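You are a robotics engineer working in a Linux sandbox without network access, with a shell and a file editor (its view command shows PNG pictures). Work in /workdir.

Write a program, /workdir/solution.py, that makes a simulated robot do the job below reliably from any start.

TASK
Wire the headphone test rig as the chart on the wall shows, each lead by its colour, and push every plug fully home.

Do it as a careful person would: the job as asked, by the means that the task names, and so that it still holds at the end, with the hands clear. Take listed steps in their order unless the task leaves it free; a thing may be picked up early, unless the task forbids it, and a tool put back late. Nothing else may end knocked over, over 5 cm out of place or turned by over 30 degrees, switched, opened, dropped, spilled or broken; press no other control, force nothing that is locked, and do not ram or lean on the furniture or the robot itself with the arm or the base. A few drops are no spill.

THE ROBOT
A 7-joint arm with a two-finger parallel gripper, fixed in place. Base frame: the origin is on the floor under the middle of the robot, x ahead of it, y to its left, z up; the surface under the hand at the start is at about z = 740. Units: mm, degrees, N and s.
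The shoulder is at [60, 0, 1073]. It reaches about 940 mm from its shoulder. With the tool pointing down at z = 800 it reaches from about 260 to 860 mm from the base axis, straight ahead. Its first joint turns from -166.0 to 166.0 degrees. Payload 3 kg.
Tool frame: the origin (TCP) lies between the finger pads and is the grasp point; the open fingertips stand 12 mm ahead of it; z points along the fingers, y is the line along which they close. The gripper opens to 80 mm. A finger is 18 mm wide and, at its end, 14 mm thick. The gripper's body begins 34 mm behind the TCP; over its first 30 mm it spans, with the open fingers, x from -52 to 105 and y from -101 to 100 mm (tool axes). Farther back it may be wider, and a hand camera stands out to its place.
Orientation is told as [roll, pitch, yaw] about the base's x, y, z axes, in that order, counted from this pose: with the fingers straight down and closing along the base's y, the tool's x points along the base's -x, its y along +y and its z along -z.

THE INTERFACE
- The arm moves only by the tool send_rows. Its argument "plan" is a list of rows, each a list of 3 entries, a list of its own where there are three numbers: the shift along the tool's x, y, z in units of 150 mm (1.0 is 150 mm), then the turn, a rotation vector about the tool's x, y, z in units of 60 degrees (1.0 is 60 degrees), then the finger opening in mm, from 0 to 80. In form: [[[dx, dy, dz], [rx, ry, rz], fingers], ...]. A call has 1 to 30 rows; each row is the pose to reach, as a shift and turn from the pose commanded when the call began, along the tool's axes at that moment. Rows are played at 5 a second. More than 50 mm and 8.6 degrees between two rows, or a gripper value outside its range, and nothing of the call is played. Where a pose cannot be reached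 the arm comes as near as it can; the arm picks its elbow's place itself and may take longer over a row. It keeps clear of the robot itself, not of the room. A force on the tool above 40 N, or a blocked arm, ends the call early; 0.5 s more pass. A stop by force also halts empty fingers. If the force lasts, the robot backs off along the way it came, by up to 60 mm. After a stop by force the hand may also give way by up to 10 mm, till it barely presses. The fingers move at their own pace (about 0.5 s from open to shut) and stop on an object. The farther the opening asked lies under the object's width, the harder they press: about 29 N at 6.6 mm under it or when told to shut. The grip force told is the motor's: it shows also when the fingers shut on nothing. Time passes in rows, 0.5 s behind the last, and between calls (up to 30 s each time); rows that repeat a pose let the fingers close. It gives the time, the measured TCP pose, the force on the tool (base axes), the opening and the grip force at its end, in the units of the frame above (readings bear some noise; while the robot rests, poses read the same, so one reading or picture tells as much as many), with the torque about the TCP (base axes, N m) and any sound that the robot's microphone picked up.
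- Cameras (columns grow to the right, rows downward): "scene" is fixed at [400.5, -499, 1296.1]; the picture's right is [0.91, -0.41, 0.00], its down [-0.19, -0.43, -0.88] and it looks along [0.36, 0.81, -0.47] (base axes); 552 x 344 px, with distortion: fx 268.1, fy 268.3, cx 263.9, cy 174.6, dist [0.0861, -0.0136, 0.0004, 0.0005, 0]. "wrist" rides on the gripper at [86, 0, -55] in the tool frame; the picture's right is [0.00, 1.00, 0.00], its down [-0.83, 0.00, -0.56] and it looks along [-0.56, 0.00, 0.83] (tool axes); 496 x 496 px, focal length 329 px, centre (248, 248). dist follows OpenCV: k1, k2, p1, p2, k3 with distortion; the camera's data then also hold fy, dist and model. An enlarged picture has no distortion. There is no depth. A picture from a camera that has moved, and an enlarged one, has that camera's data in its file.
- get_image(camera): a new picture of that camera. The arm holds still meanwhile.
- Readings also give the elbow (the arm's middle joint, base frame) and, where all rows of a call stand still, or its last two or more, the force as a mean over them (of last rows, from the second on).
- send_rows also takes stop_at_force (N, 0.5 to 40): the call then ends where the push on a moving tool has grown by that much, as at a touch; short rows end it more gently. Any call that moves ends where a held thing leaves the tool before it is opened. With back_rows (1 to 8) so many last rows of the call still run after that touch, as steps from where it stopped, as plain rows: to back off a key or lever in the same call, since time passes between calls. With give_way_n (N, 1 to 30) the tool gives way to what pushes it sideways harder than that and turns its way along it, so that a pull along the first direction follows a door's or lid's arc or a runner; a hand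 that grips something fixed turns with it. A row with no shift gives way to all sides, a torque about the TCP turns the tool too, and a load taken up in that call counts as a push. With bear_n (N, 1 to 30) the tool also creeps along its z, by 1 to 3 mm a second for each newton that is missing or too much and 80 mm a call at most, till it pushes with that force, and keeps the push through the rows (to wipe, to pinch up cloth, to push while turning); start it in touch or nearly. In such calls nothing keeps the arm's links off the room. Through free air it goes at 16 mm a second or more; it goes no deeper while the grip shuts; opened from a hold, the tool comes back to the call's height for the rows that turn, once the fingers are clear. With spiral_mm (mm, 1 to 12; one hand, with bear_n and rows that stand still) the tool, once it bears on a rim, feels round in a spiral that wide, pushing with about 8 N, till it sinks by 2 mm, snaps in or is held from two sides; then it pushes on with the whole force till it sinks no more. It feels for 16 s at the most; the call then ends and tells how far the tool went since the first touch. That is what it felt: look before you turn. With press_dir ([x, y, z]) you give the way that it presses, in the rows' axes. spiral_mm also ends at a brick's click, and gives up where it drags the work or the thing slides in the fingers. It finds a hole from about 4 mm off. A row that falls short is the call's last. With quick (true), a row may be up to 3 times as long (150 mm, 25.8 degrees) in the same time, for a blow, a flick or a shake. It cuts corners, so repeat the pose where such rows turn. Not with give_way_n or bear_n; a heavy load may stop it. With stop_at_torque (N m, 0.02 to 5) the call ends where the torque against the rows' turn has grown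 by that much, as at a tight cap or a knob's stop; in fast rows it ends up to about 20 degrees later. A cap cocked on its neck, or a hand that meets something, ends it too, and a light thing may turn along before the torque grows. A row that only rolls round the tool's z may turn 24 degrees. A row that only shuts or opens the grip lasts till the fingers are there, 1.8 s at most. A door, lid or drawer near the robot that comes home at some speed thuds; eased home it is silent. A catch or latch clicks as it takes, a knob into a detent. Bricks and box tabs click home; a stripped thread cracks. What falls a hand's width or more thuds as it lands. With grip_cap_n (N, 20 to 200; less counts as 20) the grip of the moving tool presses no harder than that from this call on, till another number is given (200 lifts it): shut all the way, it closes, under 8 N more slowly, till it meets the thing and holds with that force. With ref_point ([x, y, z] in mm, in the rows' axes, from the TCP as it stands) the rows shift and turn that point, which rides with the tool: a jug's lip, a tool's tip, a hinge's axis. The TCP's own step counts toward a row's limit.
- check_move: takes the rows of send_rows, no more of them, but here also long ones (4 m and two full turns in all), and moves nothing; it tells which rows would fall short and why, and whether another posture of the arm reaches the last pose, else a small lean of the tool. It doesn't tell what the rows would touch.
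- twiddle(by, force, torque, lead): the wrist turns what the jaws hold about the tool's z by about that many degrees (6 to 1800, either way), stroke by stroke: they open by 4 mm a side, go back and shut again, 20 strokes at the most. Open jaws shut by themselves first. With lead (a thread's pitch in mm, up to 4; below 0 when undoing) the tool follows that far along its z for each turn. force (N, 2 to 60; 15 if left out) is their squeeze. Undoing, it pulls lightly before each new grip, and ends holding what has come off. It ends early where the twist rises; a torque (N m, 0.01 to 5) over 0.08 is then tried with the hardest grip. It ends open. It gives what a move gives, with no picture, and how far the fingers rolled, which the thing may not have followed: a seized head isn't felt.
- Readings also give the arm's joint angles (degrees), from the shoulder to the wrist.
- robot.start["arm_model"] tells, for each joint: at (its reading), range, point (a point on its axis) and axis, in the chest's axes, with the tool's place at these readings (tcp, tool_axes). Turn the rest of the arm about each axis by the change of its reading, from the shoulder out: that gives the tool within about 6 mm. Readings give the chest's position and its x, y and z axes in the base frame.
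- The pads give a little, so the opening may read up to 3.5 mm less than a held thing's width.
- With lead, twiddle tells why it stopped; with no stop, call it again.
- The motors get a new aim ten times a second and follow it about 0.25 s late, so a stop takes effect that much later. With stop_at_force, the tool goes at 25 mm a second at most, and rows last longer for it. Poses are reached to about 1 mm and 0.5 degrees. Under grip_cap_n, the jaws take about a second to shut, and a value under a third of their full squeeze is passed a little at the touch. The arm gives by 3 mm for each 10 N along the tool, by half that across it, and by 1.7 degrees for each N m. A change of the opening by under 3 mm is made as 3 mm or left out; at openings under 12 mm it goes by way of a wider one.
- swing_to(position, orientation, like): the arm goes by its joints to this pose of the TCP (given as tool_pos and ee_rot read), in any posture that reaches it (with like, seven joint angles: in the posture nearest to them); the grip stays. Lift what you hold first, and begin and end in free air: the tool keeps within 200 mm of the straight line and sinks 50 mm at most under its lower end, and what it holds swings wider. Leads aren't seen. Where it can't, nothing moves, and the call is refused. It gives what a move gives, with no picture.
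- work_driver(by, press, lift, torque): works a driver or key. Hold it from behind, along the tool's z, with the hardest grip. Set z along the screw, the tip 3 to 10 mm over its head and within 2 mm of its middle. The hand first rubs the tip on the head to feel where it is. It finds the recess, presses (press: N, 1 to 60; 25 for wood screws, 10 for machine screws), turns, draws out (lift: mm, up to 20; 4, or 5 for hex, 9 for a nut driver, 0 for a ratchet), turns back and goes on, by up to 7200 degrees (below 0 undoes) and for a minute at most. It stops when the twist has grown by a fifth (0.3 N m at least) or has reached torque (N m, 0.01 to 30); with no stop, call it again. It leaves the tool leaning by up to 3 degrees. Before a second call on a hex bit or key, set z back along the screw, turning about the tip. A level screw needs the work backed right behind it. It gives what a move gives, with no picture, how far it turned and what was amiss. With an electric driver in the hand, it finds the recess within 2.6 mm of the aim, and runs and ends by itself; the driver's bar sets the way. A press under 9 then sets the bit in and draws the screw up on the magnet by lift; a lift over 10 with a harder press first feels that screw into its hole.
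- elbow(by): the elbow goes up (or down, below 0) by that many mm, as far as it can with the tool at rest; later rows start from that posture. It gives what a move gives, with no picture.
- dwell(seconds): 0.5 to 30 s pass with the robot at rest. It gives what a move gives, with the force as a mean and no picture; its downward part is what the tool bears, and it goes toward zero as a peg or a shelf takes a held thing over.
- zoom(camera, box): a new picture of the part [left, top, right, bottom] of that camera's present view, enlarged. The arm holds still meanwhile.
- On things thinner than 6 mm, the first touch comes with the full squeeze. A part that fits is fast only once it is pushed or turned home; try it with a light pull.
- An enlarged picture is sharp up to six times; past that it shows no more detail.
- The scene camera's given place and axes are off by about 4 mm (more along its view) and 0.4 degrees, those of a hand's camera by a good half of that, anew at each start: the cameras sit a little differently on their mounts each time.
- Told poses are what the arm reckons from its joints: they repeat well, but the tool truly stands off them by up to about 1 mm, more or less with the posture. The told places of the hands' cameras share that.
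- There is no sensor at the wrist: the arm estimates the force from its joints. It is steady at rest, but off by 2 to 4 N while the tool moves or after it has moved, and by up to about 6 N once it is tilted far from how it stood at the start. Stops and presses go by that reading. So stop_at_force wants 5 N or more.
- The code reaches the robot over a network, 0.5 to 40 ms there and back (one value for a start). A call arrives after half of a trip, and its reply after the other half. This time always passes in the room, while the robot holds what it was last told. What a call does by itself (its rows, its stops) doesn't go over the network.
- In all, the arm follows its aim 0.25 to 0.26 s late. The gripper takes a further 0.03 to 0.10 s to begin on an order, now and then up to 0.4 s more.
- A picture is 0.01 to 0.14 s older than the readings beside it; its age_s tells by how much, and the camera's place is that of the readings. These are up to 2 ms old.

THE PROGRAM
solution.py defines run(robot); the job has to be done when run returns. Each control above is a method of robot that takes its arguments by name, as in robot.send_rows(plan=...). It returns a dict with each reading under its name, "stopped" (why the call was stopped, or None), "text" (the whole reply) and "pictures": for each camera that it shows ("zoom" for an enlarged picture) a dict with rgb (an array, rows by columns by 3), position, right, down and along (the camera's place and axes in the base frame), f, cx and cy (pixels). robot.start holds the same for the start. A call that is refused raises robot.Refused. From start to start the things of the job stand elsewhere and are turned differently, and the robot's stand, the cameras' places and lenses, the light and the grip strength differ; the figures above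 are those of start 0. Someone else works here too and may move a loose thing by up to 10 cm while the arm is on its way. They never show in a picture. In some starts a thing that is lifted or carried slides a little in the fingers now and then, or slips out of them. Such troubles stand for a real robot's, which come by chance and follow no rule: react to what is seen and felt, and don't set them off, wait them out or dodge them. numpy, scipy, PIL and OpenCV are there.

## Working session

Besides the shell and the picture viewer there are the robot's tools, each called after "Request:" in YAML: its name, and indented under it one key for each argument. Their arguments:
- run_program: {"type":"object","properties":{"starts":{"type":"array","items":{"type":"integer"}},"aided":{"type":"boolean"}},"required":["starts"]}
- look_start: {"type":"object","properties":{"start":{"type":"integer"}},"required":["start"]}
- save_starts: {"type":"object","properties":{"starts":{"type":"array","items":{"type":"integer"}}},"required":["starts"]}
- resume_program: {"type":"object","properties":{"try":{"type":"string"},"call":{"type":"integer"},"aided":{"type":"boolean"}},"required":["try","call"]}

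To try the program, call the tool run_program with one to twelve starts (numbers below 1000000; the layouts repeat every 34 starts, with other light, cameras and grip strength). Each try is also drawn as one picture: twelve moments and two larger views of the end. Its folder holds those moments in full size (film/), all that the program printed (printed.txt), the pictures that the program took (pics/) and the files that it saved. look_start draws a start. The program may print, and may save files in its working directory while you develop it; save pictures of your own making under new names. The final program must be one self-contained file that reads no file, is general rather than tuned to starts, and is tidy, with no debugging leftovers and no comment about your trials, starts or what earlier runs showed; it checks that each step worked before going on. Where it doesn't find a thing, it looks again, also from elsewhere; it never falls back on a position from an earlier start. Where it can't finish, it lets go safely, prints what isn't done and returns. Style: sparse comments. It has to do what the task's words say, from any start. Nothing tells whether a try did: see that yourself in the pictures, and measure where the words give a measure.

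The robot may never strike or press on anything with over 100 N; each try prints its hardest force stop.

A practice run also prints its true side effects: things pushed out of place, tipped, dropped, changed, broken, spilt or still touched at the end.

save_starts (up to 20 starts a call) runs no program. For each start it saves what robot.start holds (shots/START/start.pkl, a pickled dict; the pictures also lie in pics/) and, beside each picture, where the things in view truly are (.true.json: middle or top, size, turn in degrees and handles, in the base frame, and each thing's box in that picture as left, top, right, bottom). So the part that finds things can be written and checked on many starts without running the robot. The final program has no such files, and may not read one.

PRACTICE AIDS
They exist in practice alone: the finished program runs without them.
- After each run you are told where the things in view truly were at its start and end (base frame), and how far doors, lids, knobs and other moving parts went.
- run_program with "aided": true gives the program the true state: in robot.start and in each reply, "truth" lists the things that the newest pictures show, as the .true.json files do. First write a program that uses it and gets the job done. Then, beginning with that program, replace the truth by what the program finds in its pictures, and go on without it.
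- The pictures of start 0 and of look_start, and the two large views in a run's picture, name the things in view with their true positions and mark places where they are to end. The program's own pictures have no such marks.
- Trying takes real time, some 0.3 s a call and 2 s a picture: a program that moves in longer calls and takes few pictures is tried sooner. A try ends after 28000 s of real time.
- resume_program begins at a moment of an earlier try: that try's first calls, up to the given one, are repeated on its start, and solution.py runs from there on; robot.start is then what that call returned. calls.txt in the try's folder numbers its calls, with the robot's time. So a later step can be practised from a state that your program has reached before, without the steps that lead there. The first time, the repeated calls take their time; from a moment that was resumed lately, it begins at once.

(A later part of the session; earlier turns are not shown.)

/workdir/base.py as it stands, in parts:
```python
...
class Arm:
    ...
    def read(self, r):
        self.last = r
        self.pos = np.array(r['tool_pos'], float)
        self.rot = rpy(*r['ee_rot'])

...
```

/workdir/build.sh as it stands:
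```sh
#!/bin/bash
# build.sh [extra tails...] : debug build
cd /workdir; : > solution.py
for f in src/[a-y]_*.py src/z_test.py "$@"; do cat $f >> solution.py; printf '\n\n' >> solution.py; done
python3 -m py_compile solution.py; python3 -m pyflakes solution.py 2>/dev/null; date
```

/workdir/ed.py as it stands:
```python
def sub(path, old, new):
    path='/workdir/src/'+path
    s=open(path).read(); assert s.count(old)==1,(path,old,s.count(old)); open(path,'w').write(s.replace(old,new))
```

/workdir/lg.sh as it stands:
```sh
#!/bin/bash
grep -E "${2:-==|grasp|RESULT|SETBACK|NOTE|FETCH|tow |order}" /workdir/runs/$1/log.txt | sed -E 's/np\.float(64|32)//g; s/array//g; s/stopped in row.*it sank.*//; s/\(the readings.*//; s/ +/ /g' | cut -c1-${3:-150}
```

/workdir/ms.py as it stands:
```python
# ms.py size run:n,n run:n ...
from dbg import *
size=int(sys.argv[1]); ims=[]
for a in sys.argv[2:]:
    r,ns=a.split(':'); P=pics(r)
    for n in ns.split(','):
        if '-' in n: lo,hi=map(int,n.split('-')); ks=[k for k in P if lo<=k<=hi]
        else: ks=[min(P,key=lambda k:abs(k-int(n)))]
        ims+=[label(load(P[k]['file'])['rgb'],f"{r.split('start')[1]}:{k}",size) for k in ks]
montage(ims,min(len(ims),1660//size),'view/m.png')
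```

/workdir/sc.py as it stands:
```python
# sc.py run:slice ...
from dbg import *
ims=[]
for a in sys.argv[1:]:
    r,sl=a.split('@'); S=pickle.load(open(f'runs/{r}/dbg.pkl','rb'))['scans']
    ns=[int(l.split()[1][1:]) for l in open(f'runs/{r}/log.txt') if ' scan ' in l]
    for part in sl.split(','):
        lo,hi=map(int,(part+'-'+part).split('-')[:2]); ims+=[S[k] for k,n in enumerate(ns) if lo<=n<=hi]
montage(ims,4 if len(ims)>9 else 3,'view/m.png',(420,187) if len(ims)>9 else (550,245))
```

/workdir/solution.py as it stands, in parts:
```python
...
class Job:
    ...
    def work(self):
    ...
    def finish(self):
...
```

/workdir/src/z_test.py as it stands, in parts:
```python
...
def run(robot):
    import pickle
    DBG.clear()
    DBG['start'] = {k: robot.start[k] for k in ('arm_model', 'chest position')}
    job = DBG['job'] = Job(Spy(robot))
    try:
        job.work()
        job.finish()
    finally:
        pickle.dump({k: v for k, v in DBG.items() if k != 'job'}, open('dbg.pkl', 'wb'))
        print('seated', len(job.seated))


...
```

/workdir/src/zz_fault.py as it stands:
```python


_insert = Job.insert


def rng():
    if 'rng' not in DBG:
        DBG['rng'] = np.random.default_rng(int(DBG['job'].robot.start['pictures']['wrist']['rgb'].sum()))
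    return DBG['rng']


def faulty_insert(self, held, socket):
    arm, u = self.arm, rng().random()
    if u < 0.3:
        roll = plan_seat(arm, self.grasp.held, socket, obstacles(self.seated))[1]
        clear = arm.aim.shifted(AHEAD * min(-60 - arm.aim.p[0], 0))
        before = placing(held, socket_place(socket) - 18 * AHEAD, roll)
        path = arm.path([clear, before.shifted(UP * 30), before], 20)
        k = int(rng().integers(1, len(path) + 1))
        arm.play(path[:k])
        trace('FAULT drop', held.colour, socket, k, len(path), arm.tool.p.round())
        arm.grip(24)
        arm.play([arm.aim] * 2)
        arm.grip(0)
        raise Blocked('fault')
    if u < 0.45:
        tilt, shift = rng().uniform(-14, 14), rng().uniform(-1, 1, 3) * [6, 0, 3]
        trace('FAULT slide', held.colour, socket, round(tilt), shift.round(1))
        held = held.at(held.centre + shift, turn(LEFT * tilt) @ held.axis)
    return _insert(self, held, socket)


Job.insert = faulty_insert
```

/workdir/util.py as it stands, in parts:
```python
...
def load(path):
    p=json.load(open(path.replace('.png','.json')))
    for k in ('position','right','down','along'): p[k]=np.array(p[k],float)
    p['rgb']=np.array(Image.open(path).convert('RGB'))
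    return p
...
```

View /workdir/view/m.png

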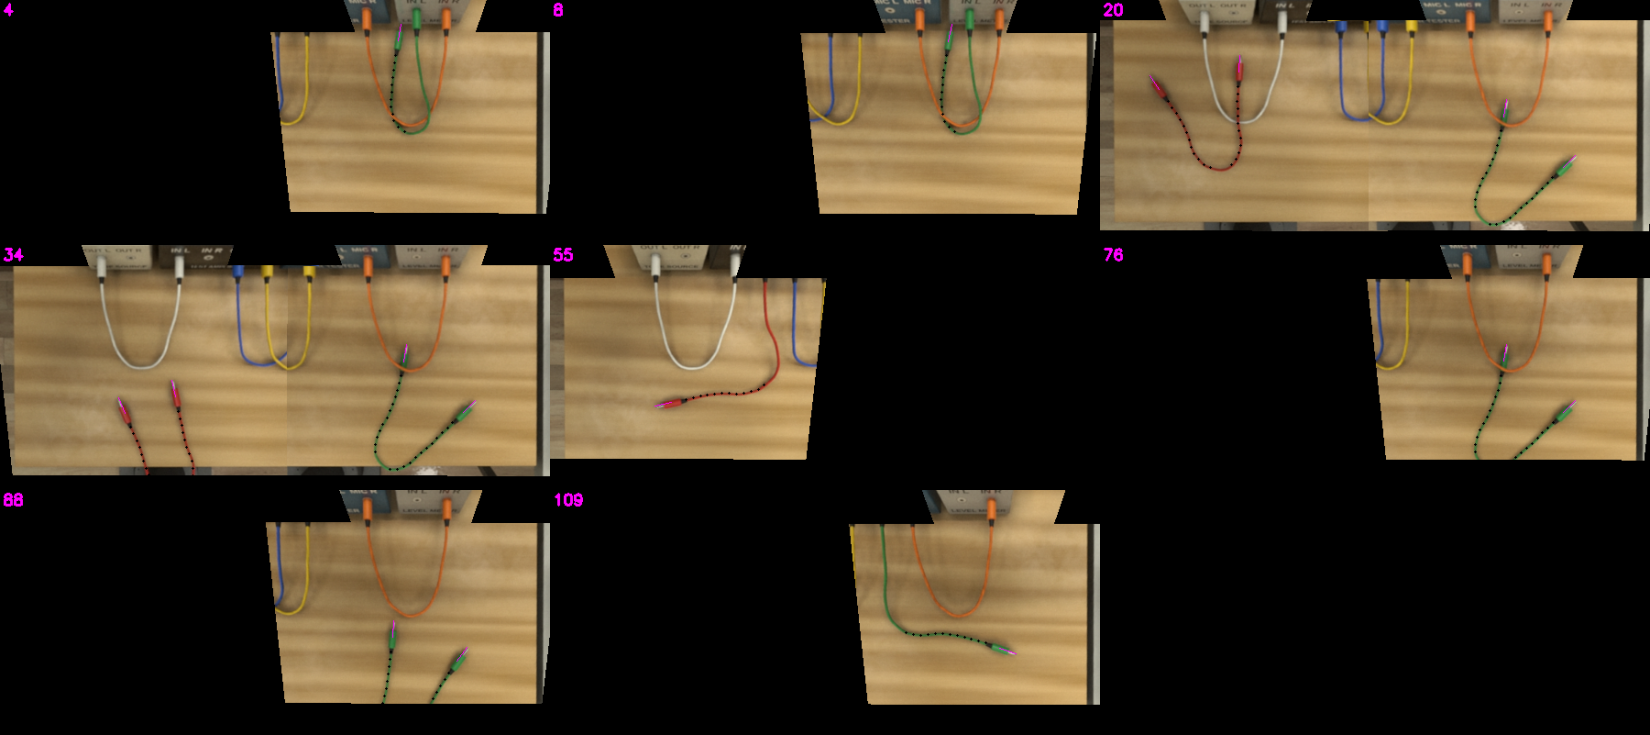

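```bash
cd /workdir && python3 - <<'E'
from ed import sub
sub('z_test.py','''        job.work()
        job.finish()
''','''        try:
            job.work()
        except job.troubles as trouble:
            print(f'Not done: {trouble}.')
        job.finish()
''')
E
cat > src/zz_final.py <<'E'
def run(robot):
    job = Job(robot)
    try:
        job.work()
    except job.troubles as trouble:
        print(f'Not done: the wiring was broken off ({trouble}).')
    job.finish()
E
cat > final.py <<'E'
import glob,re,py_compile
parts=[]
for f in sorted(glob.glob('/workdir/src/[a-y]_*.py'))+['/workdir/src/zz_final.py']:
    L=[l for l in open(f).read().splitlines() if not re.match(r'\s*(trace\(|compare\(|show_)',l) and not l.endswith('# dbg')]
    parts.append('\n'.join(L).strip('\n'))
open('/workdir/solution.py','w').write('\n\n\n'.join(parts)+'\n'); py_compile.compile('/workdir/solution.py',doraise=True)
E
./build.sh src/zz_fault.py
```

```text
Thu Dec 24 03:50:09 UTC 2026
```

Request:
run_program:
  starts: [6,9,14,17,18,20,34,39,42,53]
  aided: true

```text
start 6: the program ran to its end; ended at 1433 s after 950 calls; force stops 0; side effects: none; picture: runs/017_start6/film.png
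truly, at the start (base frame, mm): white lead middle [323.0, 310.0, 743.0]; white plug middle [399.0, 377.0, 746.0], turned -34.0 degrees; red lead middle [213.0, 483.0, 743.0]; blue lead middle [453.0, 142.0, 744.0]; blue plug middle [523.0, 228.0, 747.0], turned -53.0 degrees; blue plug middle [550.0, 186.0, 747.0], turned -50.0 degrees; yellow lead middle [449.0, 239.0, 743.0]; yellow plug middle [483.0, 343.0, 747.0], turned -32.0 degrees; yellow plug middle [527.0, 315.0, 747.0], turned -32.0 degrees; green lead middle [636.0, -44.0, 743.0]; green plug middle [673.0, 51.0, 746.0], turned -36.0 degrees; green plug middle [715.0, 20.0, 746.0], turned -36.0 degrees; orange lead middle [482.0, 90.0, 744.0]; orange plug middle [574.0, 132.0, 746.0], turned -79.0 degrees; orange plug middle [582.0, 85.0, 746.0], turned -81.0 degrees
truly, at the end (base frame, mm): white lead middle [363.0, 438.0, 781.0]; white plug middle [469.0, 468.0, 785.0], turned -45.0 degrees; red plug middle [205.0, 434.0, 746.0], turned -115.0 degrees; blue lead middle [505.0, 302.0, 764.0]; blue plug middle [535.0, 414.0, 785.0], turned -45.0 degrees; blue plug middle [614.0, 335.0, 785.0], turned -45.0 degrees; yellow lead middle [531.0, 275.0, 766.0]; yellow plug middle [564.0, 385.0, 785.0], turned -45.0 degrees; yellow plug middle [643.0, 305.0, 785.0], turned -45.0 degrees; green lead middle [645.0, 165.0, 760.0]; green plug middle [667.0, 270.0, 785.0], turned -44.0 degrees; green plug middle [747.0, 191.0, 785.0], turned -45.0 degrees; orange lead middle [675.0, 130.0, 769.0]; orange plug middle [697.0, 240.0, 785.0], turned -45.0 degrees; orange plug middle [776.0, 161.0, 785.0], turned -45.0 degrees
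Not done: the red lead is not fully plugged in (a plug cannot be got at).
seated 10

start 9: the program ran to its end; ended at 874 s after 582 calls; force stops 0; side effects: none; picture: runs/017_start9/film.png
truly, at the start (base frame, mm): white lead middle [327.0, 216.0, 743.0]; white plug middle [326.0, 317.0, 746.0], turned -14.0 degrees; white plug middle [377.0, 304.0, 746.0], turned -15.0 degrees; red lead middle [327.0, 323.0, 743.0]; red plug middle [374.0, 412.0, 746.0], turned -42.0 degrees; red plug middle [412.0, 377.0, 746.0], turned -42.0 degrees; blue lead middle [460.0, 101.0, 743.0]; blue plug middle [515.0, 195.0, 747.0], turned -45.0 degrees; blue plug middle [552.0, 158.0, 747.0], turned -45.0 degrees; yellow lead middle [412.0, 208.0, 743.0]; yellow plug middle [473.0, 298.0, 747.0], turned -48.0 degrees; yellow plug middle [508.0, 260.0, 747.0], turned -48.0 degrees; green lead middle [596.0, -12.0, 744.0]; green plug middle [690.0, 32.0, 746.0], turned -75.0 degrees; green plug middle [694.0, -20.0, 746.0], turned -81.0 degrees; orange lead middle [579.0, 30.0, 744.0]
truly, at the end (base frame, mm): white lead middle [366.0, 370.0, 766.0]; white plug middle [390.0, 476.0, 785.0], turned -45.0 degrees; white plug middle [469.0, 397.0, 785.0], turned -45.0 degrees; red lead middle [393.0, 342.0, 768.0]; red plug middle [420.0, 447.0, 785.0], turned -45.0 degrees; red plug middle [499.0, 368.0, 785.0], turned -45.0 degrees; blue lead middle [502.0, 233.0, 767.0]; blue plug middle [535.0, 344.0, 785.0], turned -45.0 degrees; blue plug middle [614.0, 264.0, 785.0], turned -45.0 degrees; yellow lead middle [532.0, 203.0, 764.0]; yellow plug middle [564.0, 314.0, 785.0], turned -45.0 degrees; yellow plug middle [643.0, 235.0, 785.0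], turned -45.0 degrees; green lead middle [643.0, 92.0, 768.0]; green plug middle [667.0, 199.0, 785.0], turned -45.0 degrees; green plug middle [747.0, 120.0, 785.0], turned -45.0 degrees; orange lead middle [670.0, 65.0, 765.0]
seated 12

start 14: the program ran to its end; ended at 811 s after 543 calls; force stops 0; side effects: none; picture: runs/017_start14/film.png
truly, at the start (base frame, mm): white lead middle [239.0, 396.0, 743.0]; white plug middle [310.0, 469.0, 746.0], turned -59.0 degrees; white plug middle [337.0, 424.0, 746.0], turned -59.0 degrees; red lead middle [183.0, 455.0, 743.0]; red plug middle [202.0, 555.0, 746.0], turned -26.0 degrees; red plug middle [249.0, 532.0, 746.0], turned -26.0 degrees; blue lead middle [369.0, 184.0, 743.0]; blue plug middle [465.0, 236.0, 747.0], turned -75.0 degrees; blue plug middle [478.0, 186.0, 747.0], turned -75.0 degrees; yellow lead middle [294.0, 278.0, 743.0]; yellow plug middle [377.0, 348.0, 747.0], turned -64.0 degrees; yellow plug middle [400.0, 302.0, 747.0], turned -64.0 degrees; green lead middle [491.0, -28.0, 743.0]; green plug middle [552.0, 53.0, 746.0], turned -52.0 degrees; green plug middle [584.0, 12.0, 746.0], turned -52.0 degrees; orange lead middle [570.0, 66.0, 743.0]
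truly, at the end (base frame, mm): white lead middle [293.0, 442.0, 766.0]; white plug middle [320.0, 547.0, 785.0], turned -45.0 degrees; white plug middle [399.0, 468.0, 785.0], turned -45.0 degrees; red lead middle [322.0, 412.0, 768.0]; red plug middle [349.0, 518.0, 785.0], turned -45.0 degrees; red plug middle [428.0, 438.0, 785.0], turned -45.0 degrees; blue lead middle [432.0, 302.0, 767.0]; blue plug middle [464.0, 414.0, 785.0], turned -45.0 degrees; blue plug middle [543.0, 335.0, 785.0], turned -45.0 degrees; yellow lead middle [462.0, 273.0, 766.0]; yellow plug middle [494.0, 385.0, 785.0], turned -45.0 degrees; yellow plug middle [573.0, 305.0, 785.0], turned -45.0 degrees; green lead middle [570.0, 164.0, 766.0]; green plug middle [597.0, 270.0, 785.0], turned -45.0 degrees; green plug middle [676.0, 191.0, 785.0], turned -45.0 degrees; orange lead middle [600.0, 134.0, 769.0]
seated 12

start 17: the program ran to its end; ended at 915 s after 630 calls; force stops 0; side effects: none; picture: runs/017_start17/film.png
truly, at the start (base frame, mm): white lead middle [314.0, 222.0, 743.0]; white plug middle [368.0, 308.0, 746.0], turned -47.0 degrees; white plug middle [403.0, 270.0, 746.0], turned -47.0 degrees; red lead middle [277.0, 397.0, 743.0]; red plug middle [358.0, 457.0, 746.0], turned -69.0 degrees; red plug middle [377.0, 408.0, 746.0], turned -69.0 degrees; blue lead middle [569.0, 88.0, 746.0]; blue plug middle [632.0, 174.0, 747.0], turned -46.0 degrees; blue plug middle [668.0, 137.0, 747.0], turned -46.0 degrees; yellow lead middle [443.0, 128.0, 743.0]; yellow plug middle [466.0, 234.0, 747.0], turned -26.0 degrees; yellow plug middle [512.0, 212.0, 747.0], turned -26.0 degrees; green lead middle [630.0, -145.0, 743.0]; green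 plug middle [687.0, -61.0, 746.0], turned -49.0 degrees; green plug middle [721.0, -100.0, 746.0], turned -49.0 degrees; orange lead middle [518.0, 29.0, 743.0]
truly, at the end (base frame, mm): white lead middle [398.0, 336.0, 767.0]; white plug middle [426.0, 441.0, 785.0], turned -45.0 degrees; white plug middle [505.0, 362.0, 785.0], turned -45.0 degrees; red lead middle [428.0, 306.0, 768.0]; red plug middle [455.0, 412.0, 785.0], turned -45.0 degrees; red plug middle [534.0, 332.0, 785.0], turned -45.0 degrees; blue lead middle [575.0, 211.0, 798.0]; blue plug middle [570.0, 308.0, 785.0], turned 135.0 degrees; blue plug middle [649.0, 229.0, 785.0], turned -45.0 degrees; yellow lead middle [567.0, 167.0, 767.0]; yellow plug middle [600.0, 279.0, 785.0], turned -45.0 degrees; yellow plug middle [679.0, 199.0, 785.0], turned -45.0 degrees; green lead middle [676.0, 58.0, 768.0]; green plug middle [703.0, 164.0, 785.0], turned -45.0 degrees; green plug middle [782.0, 85.0, 785.0], turned -45.0 degrees; orange lead middle [706.0, 27.0, 770.0]
seated 12

start 18: the program ran to its end; ended at 892 s after 584 calls; force stops 0; side effects: none; picture: runs/017_start18/film.png
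truly, at the start (base frame, mm): white lead middle [300.0, 315.0, 743.0]; white plug middle [372.0, 386.0, 746.0], turned -61.0 degrees; white plug middle [398.0, 340.0, 746.0], turned -60.0 degrees; red lead middle [359.0, 397.0, 743.0]; red plug middle [415.0, 448.0, 746.0], turned -32.0 degrees; red plug middle [459.0, 420.0, 746.0], turned -32.0 degrees; blue lead middle [485.0, 168.0, 743.0]; blue plug middle [579.0, 222.0, 747.0], turned -74.0 degrees; blue plug middle [593.0, 172.0, 747.0], turned -74.0 degrees; yellow lead middle [410.0, 251.0, 743.0]; yellow plug middle [495.0, 319.0, 747.0], turned -65.0 degrees; yellow plug middle [517.0, 272.0, 747.0], turned -65.0 degrees; green lead middle [723.0, -8.0, 743.0]; green plug middle [749.0, 90.0, 746.0], turned -30.0 degrees; green plug middle [794.0, 64.0, 746.0], turned -30.0 degrees; orange lead middle [632.0, 66.0, 743.0]
truly, at the end (base frame, mm): white lead middle [403.0, 403.0, 765.0]; white plug middle [505.0, 433.0, 785.0], turned -45.0 degrees; red lead middle [417.0, 405.0, 776.0]; red plug middle [455.0, 482.0, 785.0], turned -45.0 degrees; red plug middle [535.0, 403.0, 785.0], turned -45.0 degrees; blue lead middle [543.0, 279.0, 790.0]; blue plug middle [570.0, 379.0, 785.0], turned -45.0 degrees; blue plug middle [649.0, 300.0, 785.0], turned -45.0 degrees; yellow lead middle [563.0, 239.0, 779.0]; yellow plug middle [600.0, 349.0, 785.0], turned -45.0 degrees; yellow plug middle [679.0, 270.0, 785.0], turned -45.0 degrees; green lead middle [676.0, 129.0, 767.0]; green plug middle [703.0, 235.0, 785.0], turned -45.0 degrees; green plug middle [782.0, 156.0, 785.0], turned -45.0 degrees; orange lead middle [705.0, 100.0, 768.0]; orange plug middle [733.0, 205.0, 785.0], turned -45.0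 degrees
seated 12

start 20: the program ran to its end; ended at 956 s after 599 calls; force stops 0; side effects: none; picture: runs/017_start20/film.png
truly, at the start (base frame, mm): white lead middle [360.0, 302.0, 745.0]; white plug middle [412.0, 396.0, 746.0], turned -44.0 degrees; white plug middle [437.0, 354.0, 746.0], turned -36.0 degrees; red lead middle [294.0, 434.0, 743.0]; red plug middle [353.0, 517.0, 746.0], turned -50.0 degrees; red plug middle [386.0, 476.0, 746.0], turned -50.0 degrees; blue lead middle [522.0, 106.0, 743.0]; blue plug middle [562.0, 207.0, 747.0], turned -36.0 degrees; blue plug middle [605.0, 176.0, 747.0], turned -36.0 degrees; yellow lead middle [428.0, 270.0, 744.0]; yellow plug middle [515.0, 336.0, 747.0], turned -63.0 degrees; yellow plug middle [536.0, 288.0, 747.0], turned -67.0 degrees; green lead middle [729.0, -79.0, 743.0]; green plug middle [760.0, 18.0, 746.0], turned -33.0 degrees; green plug middle [803.0, -10.0, 746.0], turned -33.0 degrees; orange lead middle [694.0, -1.0, 743.0]
truly, at the end (base frame, mm): white lead middle [414.0, 397.0, 763.0]; white plug middle [504.0, 432.0, 785.0], turned -46.0 degrees; red lead middle [429.0, 376.0, 767.0]; red plug middle [455.0, 482.0, 785.0], turned -45.0 degrees; red plug middle [535.0, 403.0, 785.0], turned -45.0 degrees; blue lead middle [538.0, 268.0, 766.0]; blue plug middle [570.0, 379.0, 785.0], turned -45.0 degrees; blue plug middle [649.0, 300.0, 785.0], turned -45.0 degrees; yellow lead middle [567.0, 253.0, 785.0]; yellow plug middle [600.0, 349.0, 785.0], turned -45.0 degrees; yellow plug middle [679.0, 270.0, 785.0], turned 133.0 degrees; green lead middle [677.0, 127.0, 768.0]; green plug middle [703.0, 235.0, 785.0], turned -45.0 degrees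; green plug middle [782.0, 156.0, 785.0], turned -45.0 degrees; orange lead middle [706.0, 99.0, 767.0]; orange plug middle [733.0, 205.0, 785.0], turned -45.0 degrees
seated 12

start 34: the program ran to its end; ended at 1178 s after 782 calls; force stops 0; side effects: none; picture: runs/017_start34/film.png
truly, at the start (base frame, mm): white lead middle [292.0, 399.0, 743.0]; white plug middle [329.0, 494.0, 746.0], turned -37.0 degrees; white plug middle [371.0, 462.0, 746.0], turned -37.0 degrees; red lead middle [168.0, 492.0, 743.0]; red plug middle [227.0, 573.0, 746.0], turned -51.0 degrees; red plug middle [260.0, 533.0, 746.0], turned -51.0 degrees; blue lead middle [400.0, 210.0, 743.0]; blue plug middle [490.0, 274.0, 747.0], turned -67.0 degrees; blue plug middle [507.0, 225.0, 747.0], turned -71.0 degrees; yellow lead middle [397.0, 305.0, 743.0]; yellow plug middle [420.0, 412.0, 747.0], turned -26.0 degrees; yellow plug middle [467.0, 389.0, 747.0], turned -26.0 degrees; green lead middle [617.0, 98.0, 743.0]; green plug middle [703.0, 151.0, 746.0], turned -74.0 degrees; green plug middle [718.0, 101.0, 746.0], turned -74.0 degrees; orange lead middle [506.0, 125.0, 743.0]
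truly, at the end (base frame, mm): white lead middle [330.0, 476.0, 764.0]; white plug middle [434.0, 503.0, 785.0], turned -45.0 degrees; red lead middle [394.0, 411.0, 770.0]; red plug middle [464.0, 474.0, 785.0], turned -45.0 degrees; red plug middle [353.0, 496.0, 751.0], turned 35.0 degrees; blue lead middle [470.0, 338.0, 766.0]; blue plug middle [499.0, 450.0, 785.0], turned -45.0 degrees; blue plug middle [578.0, 370.0, 785.0], turned -45.0 degrees; yellow lead middle [491.0, 317.0, 764.0]; yellow plug middle [529.0, 420.0, 785.0], turned -45.0 degrees; yellow plug middle [608.0, 341.0, 785.0], turned -45.0 degrees; green lead middle [605.0, 201.0, 766.0]; green plug middle [632.0, 305.0, 785.0], turned -45.0 degrees; green plug middle [711.0, 226.0, 785.0], turned -45.0 degrees; orange lead middle [635.0, 169.0, 768.0]; orange plug middle [662.0, 276.0, 785.0], turned -45.0 degrees
Not done: the red lead is not fully plugged in (the hand has no room at the plug).
seated 11

start 39: the program ran to its end; ended at 842 s after 554 calls; force stops 0; side effects: none; picture: runs/017_start39/film.png
truly, at the start (base frame, mm): white lead middle [362.0, 384.0, 743.0]; white plug middle [357.0, 486.0, 746.0], turned -12.0 degrees; white plug middle [408.0, 475.0, 746.0], turned -12.0 degrees; red lead middle [321.0, 494.0, 743.0]; red plug middle [345.0, 590.0, 746.0], turned -25.0 degrees; red plug middle [393.0, 568.0, 746.0], turned -25.0 degrees; blue lead middle [487.0, 188.0, 744.0]; blue plug middle [524.0, 291.0, 747.0], turned -34.0 degrees; blue plug middle [567.0, 262.0, 747.0], turned -34.0 degrees; yellow lead middle [455.0, 349.0, 743.0]; yellow plug middle [510.0, 444.0, 747.0], turned -44.0 degrees; yellow plug middle [547.0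, 408.0, 747.0], turned -44.0 degrees; green lead middle [687.0, 107.0, 743.0]; green plug middle [718.0, 204.0, 746.0], turned -32.0 degrees; green plug middle [761.0, 176.0, 746.0], turned -32.0 degrees; orange lead middle [570.0, 252.0, 743.0]
truly, at the end (base frame, mm): white lead middle [363.0, 515.0, 765.0]; white plug middle [469.0, 539.0, 785.0], turned -45.0 degrees; red lead middle [391.0, 487.0, 764.0]; red plug middle [420.0, 588.0, 785.0], turned -45.0 degrees; red plug middle [499.0, 509.0, 785.0], turned -45.0 degrees; blue lead middle [503.0, 374.0, 765.0]; blue plug middle [535.0, 485.0, 785.0], turned -45.0 degrees; blue plug middle [614.0, 406.0, 785.0], turned -45.0 degrees; yellow lead middle [532.0, 344.0, 767.0]; yellow plug middle [564.0, 455.0, 785.0], turned -45.0 degrees; yellow plug middle [643.0, 376.0, 785.0], turned -45.0 degrees; green lead middle [641.0, 235.0, 767.0]; green plug middle [668.0, 341.0, 785.0], turned -45.0 degrees; green plug middle [747.0, 262.0, 785.0], turned -45.0 degrees; orange lead middle [671.0, 205.0, 768.0]; orange plug middle [697.0, 311.0, 785.0], turned -45.0 degrees
seated 12

start 42: the program ran to its end; ended at 745 s after 499 calls; force stops 0; side effects: none; picture: runs/017_start42/film.png
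truly, at the start (base frame, mm): white lead middle [484.0, 324.0, 743.0]; white plug middle [530.0, 415.0, 746.0], turned -42.0 degrees; white plug middle [569.0, 380.0, 746.0], turned -42.0 degrees; red lead middle [214.0, 487.0, 743.0]; red plug middle [277.0, 567.0, 746.0], turned -53.0 degrees; red plug middle [308.0, 525.0, 746.0], turned -53.0 degrees; blue lead middle [540.0, 218.0, 745.0]; blue plug middle [586.0, 320.0, 747.0], turned -35.0 degrees; blue plug middle [623.0, 283.0, 747.0], turned -39.0 degrees; yellow lead middle [391.0, 285.0, 744.0]; yellow plug middle [443.0, 381.0, 747.0], turned -42.0 degrees; yellow plug middle [481.0, 346.0, 747.0], turned -42.0 degrees; green lead middle [695.0, 116.0, 743.0]; green plug middle [783.0, 167.0, 746.0], turned -75.0 degrees; green plug middle [797.0, 117.0, 746.0], turned -75.0 degrees; orange lead middle [604.0, 189.0, 743.0]
truly, at the end (base frame, mm): white lead middle [399.0, 477.0, 766.0]; white plug middle [426.0, 582.0, 785.0], turned -45.0 degrees; white plug middle [505.0, 503.0, 785.0], turned -45.0 degrees; red lead middle [429.0, 447.0, 769.0]; red plug middle [455.0, 553.0, 785.0], turned -45.0 degrees; red plug middle [534.0, 474.0, 785.0], turned -45.0 degrees; blue lead middle [540.0, 338.0, 763.0]; blue plug middle [570.0, 450.0, 785.0], turned -45.0 degrees; blue plug middle [649.0, 370.0, 785.0], turned -45.0 degrees; yellow lead middle [568.0, 308.0, 767.0]; yellow plug middle [600.0, 420.0, 785.0], turned -45.0 degrees; yellow plug middle [679.0, 341.0, 785.0], turned -45.0 degrees; green lead middle [676.0, 201.0, 766.0]; green plug middle [703.0, 305.0, 785.0], turned -45.0 degrees; green plug middle [782.0, 226.0, 785.0], turned -45.0 degrees; orange lead middle [705.0, 170.0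, 769.0]
seated 12

start 53: the program ran to its end; ended at 837 s after 561 calls; force stops 5, the hardest at 72 N; side effects: none; picture: runs/017_start53/film.png
truly, at the start (base frame, mm): white lead middle [383.0, 404.0, 743.0]; white plug middle [430.0, 494.0, 746.0], turned -42.0 degrees; white plug middle [469.0, 459.0, 746.0], turned -42.0 degrees; red lead middle [269.0, 578.0, 743.0]; red plug middle [281.0, 678.0, 746.0], turned -22.0 degrees; red plug middle [329.0, 659.0, 746.0], turned -22.0 degrees; blue lead middle [519.0, 194.0, 743.0]; blue plug middle [543.0, 299.0, 747.0], turned -23.0 degrees; blue plug middle [591.0, 278.0, 747.0], turned -23.0 degrees; yellow lead middle [417.0, 267.0, 743.0]; yellow plug middle [458.0, 368.0, 747.0], turned -36.0 degrees; yellow plug middle [500.0, 337.0, 747.0], turned -36.0 degrees; green lead middle [742.0, 76.0, 743.0]; green plug middle [784.0, 169.0, 746.0], turned -39.0 degrees; green plug middle [824.0, 136.0, 746.0], turned -39.0 degrees; orange lead middle [539.0, 86.0, 743.0]
truly, at the end (base frame, mm): white lead middle [364.0, 513.0, 764.0]; white plug middle [390.0, 618.0, 785.0], turned -45.0 degrees; white plug middle [469.0, 539.0, 785.0], turned -45.0 degrees; red lead middle [396.0, 513.0, 774.0]; red plug middle [499.0, 509.0, 785.0], turned -45.0 degrees; red plug middle [420.0, 588.0, 785.0], turned -46.0 degrees; blue lead middle [499.0, 378.0, 765.0]; blue plug middle [535.0, 485.0, 785.0], turned -45.0 degrees; blue plug middle [614.0, 406.0, 785.0], turned -45.0 degrees; yellow lead middle [529.0, 347.0, 767.0]; yellow plug middle [564.0, 455.0, 785.0], turned -45.0 degrees; yellow plug middle [643.0, 376.0, 785.0], turned -45.0 degrees; green lead middle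 [640.0, 236.0, 766.0]; green plug middle [668.0, 341.0, 785.0], turned -45.0 degrees; green plug middle [747.0, 262.0, 785.0], turned -45.0 degrees; orange lead middle [681.0, 199.0, 786.0]
seated 12
```

```bash
cd /workdir; grep -B4 "passed its limit" runs/017_start53/log.txt | grep -v "found\| fit \|^--" | sed -E 's/np\.float(64|32)//g; s/array//g; s/\(the readings.*//; s/ +/ /g' | cut -c1-150 | head -24; echo; ./lg.sh 017_start6 "(==|FETCH|SETBACK|FAULT.*) red|NOTE (high|put|\[)" 110 | cut -d' ' -f3- | tail -42; echo; ./lg.sh 017_start34 "(==|FETCH|SETBACK|FAULT.*) red" 100 | cut -d' ' -f2- | tail -42
```

```text
 391.7 #248 down [0.4 0.1 0.1] [ 0.2 -3. -0.9]
 392.8 #249 gripped 10.5 [0.3 0.1 0.1] [ 0.2 -2.9 -1.1]
 396.3 #250 SETBACK green the plug sits at the very tips of the fingers
 396.3 #250 NOTE put down [ -83. -282. 757.] [ -98. -312. 760.]
 410.1 #255 NOTE [] stopped in row 6: the force on the tool passed its limit at 72 N 
 412.6 #255 SETBACK green stopped in row 6: the force on the tool passed its limit at 72 N 
 414.9 #258 NOTE [] stopped in row 3: the force on the tool passed its limit at 47 N 
 416.8 #258 SETBACK green stopped in row 3: the force on the tool passed its limit at 47 N 
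 419.2 #261 NOTE [] stopped in row 3: the force on the tool passed its limit at 64 N 
 421.1 #261 SETBACK green stopped in row 3: the force on the tool passed its limit at 64 N 
 422.8 #264 NOTE [] stopped in row 3: the force on the tool passed its limit at 46 N 
 424.4 #264 SETBACK green stopped in row 3: the force on the tool passed its limit at 46 N 
 627.2 #400 stereo [-151.9 -82.4 747.1] yaw -68 tilt -0.8 | err [ 1.4 -0.9 -0.9] yaw -0.0 | true z 748.0 tilt -0
 627.2 #400 grasp ((0.7), [4, 0, -14, 0, 5])
 631.2 #403 down [ 0.6 -0.3 1.4] [ 1.5 -2. 3.3]
 631.2 #404 NOTE [] stopped in row 2: the force on the tool passed its limit at 40 N 

#146 NOTE [] stopped in row 5: the force on the tool changed by as much as was asked; the commanded pos
#198 NOTE ['heard: thud'] None
#208 == red 3 [(([-100., 298.]), -18), (([-81., 337.]), 61)] [-1] 6.7
#217 FAULT slide red 3 13 [-0.9 -0. 1. ]
#219 SETBACK red the plug has slid in the fingers
#219 NOTE put down [-105. 301. 754.] [-120. 331. 757.]
#250 == red 3 [(([-107., 314.]), -42), (([-109., 330.]), 67)] [-1, 0] 1.3
#256 NOTE [] stopped in row 5: the force on the tool changed by as much as was asked; the commanded pos
#256 SETBACK red the fingers do not get down beside the plug
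#306 FETCH red [-244. 391.] [-273. 399.] 93 95
#320 == red 3 [(([-149., 338.]), -48), (([-120., 326.]), 69)] [-1, 0] 0.1
#328 SETBACK red the fingers did not close on the plug alone
#395 NOTE put down [ -67. -152. 755.] [-157. -242. 758.]
#481 NOTE put down [-248. -60. 755.] [-233. -60. 758.]
#564 FETCH red [-289. 351.] [-319. 347.] -55 -54
#576 == red 3 [(([-187., 340.]), -27), (([-136., 319.]), 73)] [-1, 0] 0.2
#614 NOTE ['heard: snap'] None
#621 == red 1 [(([-41., 180.]), 86)] [] 12.0
#621 SETBACK red the hand has no room at the plug
#629 SETBACK red a plug cannot be got at
#629 NOTE put down [-197. 345. 754.] [-197. 345. 757.]
#630 NOTE ['heard: pop'] None
FETCH red [-295. 443.] [-201. 397.] -22 -68
SETBACK red the fingers did not close on the cable alone
FETCH red [-270. 431.] [-238. 399.] -43 -64
FETCH red [-251. 436.] [-186. 268.] -55 -85
FETCH red [-204. 284.] [-293. 296.] -46 -67
FETCH red [-288. 290.] [-328. 310.] -52 -68
FETCH red [-239. 490.] [-315. 397.] 82 141
SETBACK red the cable is not where it was seen
FETCH red [-247. 467.] [-270. 395.] 90 100
SETBACK red the cable is not where it was seen
SETBACK red the pose is out of reach
SETBACK red a plug cannot be got at
SETBACK red a plug cannot be got at

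340.0 #228 == red 3 [(([-116., 306.]), -6), (([-103., 332.]), 66)] [-1, 0] 1.5
353.0 #237 FAULT slide red 3 8 [-1.2 0. -1.7]
356.5 #239 SETBACK red the plug has slid in the fingers
400.2 #263 == red 3 [(([-109., 318.]), -29), (([-111., 329.]), 67)] [-1, 0] 0.8
408.7 #269 SETBACK red the fingers do not get down beside the plug
482.6 #321 FETCH red [-247. 382.] [-276. 388.] 32 34
503.4 #335 == red 3 [(([-140., 330.]), -30), (([-124., 325.]), 70)] [-1, 0] 0.1
512.3 #341 SETBACK red the fingers do not get down beside the plug
778.4 #503 FETCH red [-277. 389.] [-307. 394.] 38 39
799.0 #517 == red 3 [(([-169., 345.]), -27), (([-132., 321.]), 72)] [-1, 0] 0.2
809.0 #523 SETBACK red the fingers do not get down beside the plug
817.2 #529 FETCH red [-312. 360.] [-342. 355.] -52 -50
839.0 #543 == red 3 [(([-205., 346.]), -25), (([-149., 312.]), 77)] [-1, 0] 0.2
849.3 #549 SETBACK red the fingers do not get down beside the plug
883.1 #569 FETCH red [-308. 338.] [-334. 323.] 5 10
966.2 #625 == red 1 [(([-229., 357.]), 18), (([-89., 341.]), 44)] [0, -1] 5.9
981.0 #633 SETBACK red the fingers did not close on the plug alone
985.7 #637 FETCH red [-313. 349.] [-318. 319.] 5 23
#649 == red 1 [(([-240., 355.]), 25), (([-92., 337.]), 44)] [0, -1] 5.6
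#655 SETBACK red the fingers do not get down beside the plug
#659 FETCH red [-314. 366.] [-307. 395.] -26 -46
#671 == red 3 [(([-230., 339.]), -32), (([-168., 300.]), 82)] [-1, 0] 0.2
#677 SETBACK red the fingers do not get down beside the plug
#681 FETCH red [-312. 355.] [-320. 326.] 5 25
#693 == red 1 [(([-242., 356.]), 19), (([-100., 338.]), 47)] [0, -1] 5.6
#701 SETBACK red the fingers did not close on the plug alone
#705 FETCH red [-312. 338.] [-312. 308.] 28 49
#717 == red 3 [(([-236., 342.]), 2), (([-181., 290.]), 87)] [-1, 0] 0.2
#738 == red 1 [(([-163., 216.]), 101)] [0] 9.0
#748 FAULT drop red 1 11 16 [-76. 222. 822.]
#751 SETBACK red fault
#755 == red 1 [(([-73., 213.]), 74)] [] 10.9
#755 SETBACK red the hand has no room at the plug
```

```bash
cd /workdir && python3 sc.py 017_start6@208,250,320,576,621,629-900 017_start34@335,543,738,755; cp view/m.png view/m1.png; python3 ms.py 200 017_start34:267,339,521,547,629 017_start6:254,324 017_start53:245; sed -n 249,268p runs/017_start53/calls.txt | tr '\n' ';'; ./lg.sh 017_start53 "unwind|scan|SETBACK" 150 | awk '{n=substr($2,2)+0; if (n>=236 && n<=275) print}'; python3 -c "
import pickle,numpy as np
d=pickle.load(open('runs/017_start53/dbg.pkl','rb'))
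calls=[l.split() for l in open('runs/017_start53/calls.txt')]
ns=[int(c[0]) for c in calls if c[3]=='send_rows']
for n,j in zip(ns,d['joints']):
    if 250<=n<=269: print(n,np.round(j).astype(int).tolist())
"
```

```text
249 392.8 s send_rows;250 396.3 s send_rows;251 398.7 s send_rows;252 402.8 s send_rows;253 408.6 s send_rows;254 410.1 s send_rows;255 412.6 s send_rows;256 414.1 s send_rows;257 414.9 s send_rows;258 416.8 s send_rows;259 418.4 s send_rows;260 419.2 s send_rows;261 421.1 s send_rows;262 422.1 s send_rows;263 422.8 s send_rows;264 424.4 s send_rows;265 425.3 s send_rows;266 426.0 s send_rows;267 427.4 s send_rows;268 427.4 s get_image; 382.8 #241 scan 1 hidden [] missing []
 396.3 #250 SETBACK green the plug sits at the very tips of the fingers
 412.6 #255 SETBACK green stopped in row 6: the force on the tool passed its limit at 72 N 
 416.8 #258 SETBACK green stopped in row 3: the force on the tool passed its limit at 47 N 
 421.1 #261 SETBACK green stopped in row 3: the force on the tool passed its limit at 64 N 
 424.4 #264 SETBACK green stopped in row 3: the force on the tool passed its limit at 46 N 
 427.4 #268 scan 1 hidden [] missing []
250 [30, 44, -18, 93, 19, 44, -24]
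251 [27, 44, -18, 92, 19, 44, -27]
252 [25, 52, -15, 90, 20, 39, -28]
253 [25, 52, -15, 90, 20, 39, -28]
254 [28, 42, -19, 93, 18, 46, -26]
255 [33, 46, -20, 74, 3, 80, -23]
256 [33, 47, -20, 74, 3, 80, -23]
257 [33, 47, -20, 74, 3, 80, -23]
258 [33, 48, -20, 70, 1, 84, -24]
259 [33, 49, -20, 70, 1, 84, -23]
260 [33, 49, -20, 70, 1, 84, -23]
261 [33, 49, -19, 68, 0, 87, -24]
262 [33, 50, -19, 67, 1, 87, -24]
263 [33, 50, -19, 67, 1, 87, -24]
264 [33, 49, -19, 68, 0, 88, -24]
265 [33, 49, -18, 68, 0, 88, -25]
266 [33, 49, -18, 68, 0, 88, -25]
267 [33, 45, -18, 68, 0, 91, -27]
269 [25, 34, -15, 113, 27, 17, -18]
```

View /workdir/view/m1.png

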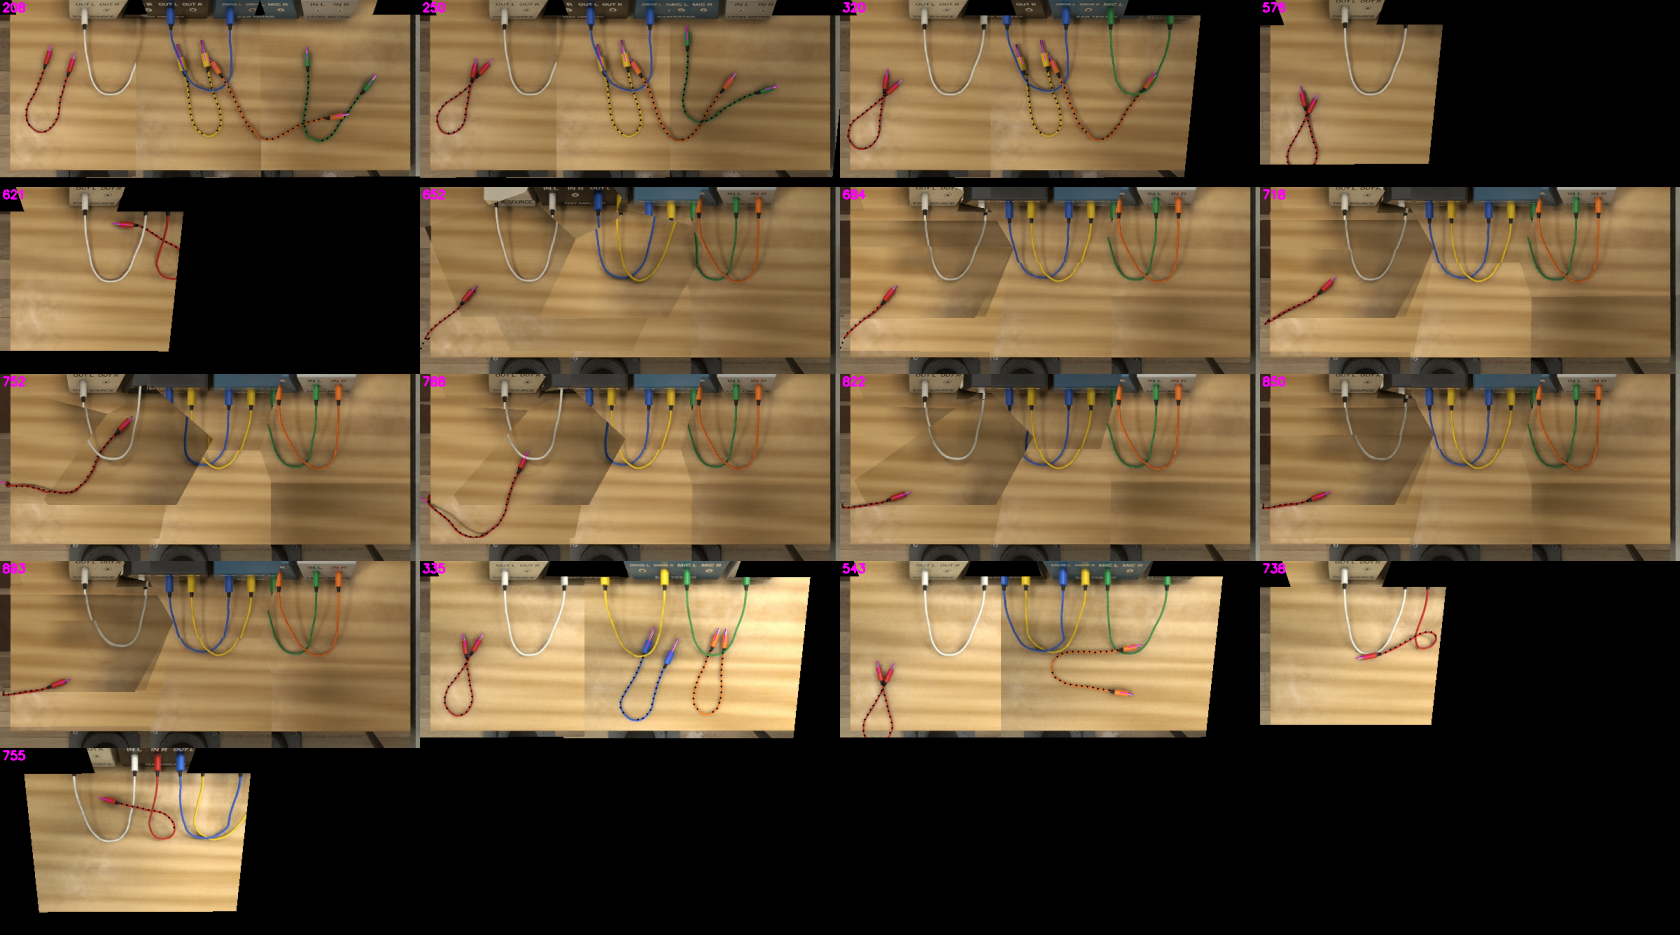

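View /workdir/view/m.png

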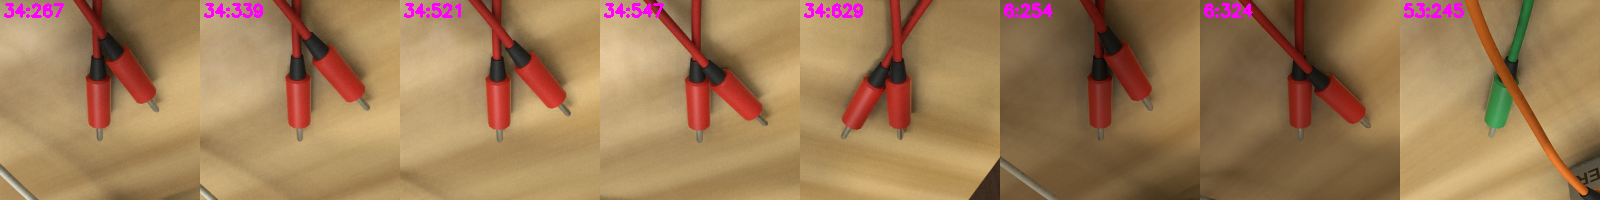

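```bash
cd /workdir && ls runs/017_start53/film | tr '\n' ' '; ./lg.sh 017_start53 "==|SETBACK|FAULT|NOTE|FETCH" 110 | awk '{n=substr($2,2)+0; if (n>=170 && n<=254) print}'; python3 ms.py 330 017_start53:241,243,268
```

```text
00_0s.png 01_39s.png 02_62s.png 03_99s.png 04_149s.png 05_189s.png 06_275s.png 07_341s.png 08_474s.png 09_652s.png 10_727s.png 11_837s.png  275.4 #170 == blue 4 [(([-136., -63.]), 16), (([-115., -104.]), -65)] [0, -1] 0.8
 308.6 #191 == blue 6 [(([-108., -96.]), -52)] [0] 0.6
 350.7 #220 == green 8 [(([ -53., -323.]), 6), (([ -47., -341.]), -54)] [0] 7.3
 382.8 #241 == green 10 [(([ -80., -288.]), -53)] [] 10.6
 387.2 #245 NOTE high ((8.0), [8, 36, -2, 0, 5])
 396.3 #250 SETBACK green the plug sits at the very tips of the fingers
 396.3 #250 NOTE put down [ -83. -282. 757.] [ -98. -312. 760.]
```

View /workdir/view/m.png

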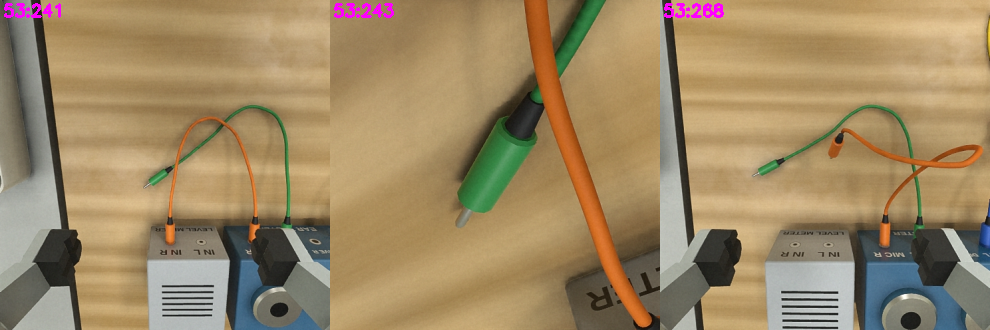

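```bash
cd /workdir && cat > t_g.py <<'E'
import glob,re
R=[]
for f in sorted(glob.glob('runs/01[2-9]_start*/log.txt')+glob.glob('runs/0[2-9]*_start*/log.txt')):
    cur=None
    for l in open(f):
        l=l.replace('np.float64','').replace('np.float32','')
        if ' rough ' in l: rough=float(re.search(r'rough \(+([\d.]+)',l)[1])
        if ' grasp ' in l: cur=[float(re.search(r'grasp \(+([\d.]+)',l)[1])-rough,f.split('/')[1][1:3]+'/'+f.split('/')[1][9:]+l.split()[1]]
        if cur and ('SETBACK' in l or 'RESULT' in l):
            w=l.split(); cur.append(' '.join(w[5:9]) if 'SETBACK' in l else 'ok' if w[5]!='not' and float(w[5])<2.3 else 'gap'); R.append(cur); cur=None
R=[r for r in R if r[2] not in('','plug has slid in')]
print(len(R),'low-cost failures',[r for r in R if r[0]<1.5 and r[2]!='ok'].__len__(),'of',len([r for r in R if r[0]<1.5]))
print('; '.join('%.1f %s %s'%tuple(r) for r in sorted(R) if r[0]>=1.5))
print('; '.join('%.1f %s %s'%tuple(r) for r in sorted(R) if r[0]<1.5 and r[2]!='ok'))
E
python3 t_g.py; for s in 9 14 17 18 20 39 42 53; do echo "-$s" $(./lg.sh 017_start$s "SETBACK|unwind|not seen" 70 | grep -v "fault\|has slid" | sed -E 's/^ ?[0-9.]+ //; s/SETBACK //; s/the //g; s/NOTE unwind.*/unwind/' | cut -c1-42| tr '\n' ';'); done
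```

```text
-9 #62 white lead is caught or has slipped;#216 green fingers do not get down beside ;#343 unwind;
-14 #271 unwind;#330 unwind;#457 unwind;
-17 #70 orange plug sits at very tips of finge;#90 RESULT orange 11 not seen;#96 blue fingers do not get down beside pl;#114 RESULT orange 11 not seen;#168 RESULT orange 11 not seen;#194 RESULT orange 11 not seen;#211 unwind;#227 RESULT orange 11 not seen;#253 RESULT orange 11 not seen;#324 RESULT orange 11 not seen;#376 RESULT orange 11 not seen;#444 unwind;
-18 #24 white plug sits at very tips of finger;#238 white fingers do not get down beside ;#499 unwind;#534 red pose is out of reach;
-20 #207 yellow cable is not where it was seen;#211 yellow hand has no room at plug;#219 yellow a plug cannot be got at;
-39 #24 white plug sits at very tips of finger;#111 orange fingers did not close on plug ;#127 white fingers do not get down beside ;#359 unwind;
-42 #24 yellow plug sits at very tips of finge;#239 yellow fingers do not get down beside;#292 orange fingers did not close on plug ;#430 unwind;
-53 #250 green plug sits at very tips of finge;#255 green stopped in row 6: force on tool;#258 green stopped in row 3: force on tool;#261 green stopped in row 3: force on tool;#264 green stopped in row 3: force on tool;#405 yellow lead is caught or has slipped;#411 unwind;#484 RESULT orange 11 not seen;#490 RESULT orange 11 not seen;#494 orange fingers did not close on plug ;Traceback (most recent call last):
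  File "/workdir/t_g.py", line 7, in <module>
    if ' rough ' in l: rough=float(re.search(r'rough \(+([\d.]+)',l)[1])
                                   ~~~~~~~~~~~~~~~~~~~~~~~~~~~~~~~~~^^^
TypeError: 'NoneType' object is not subscriptable
```

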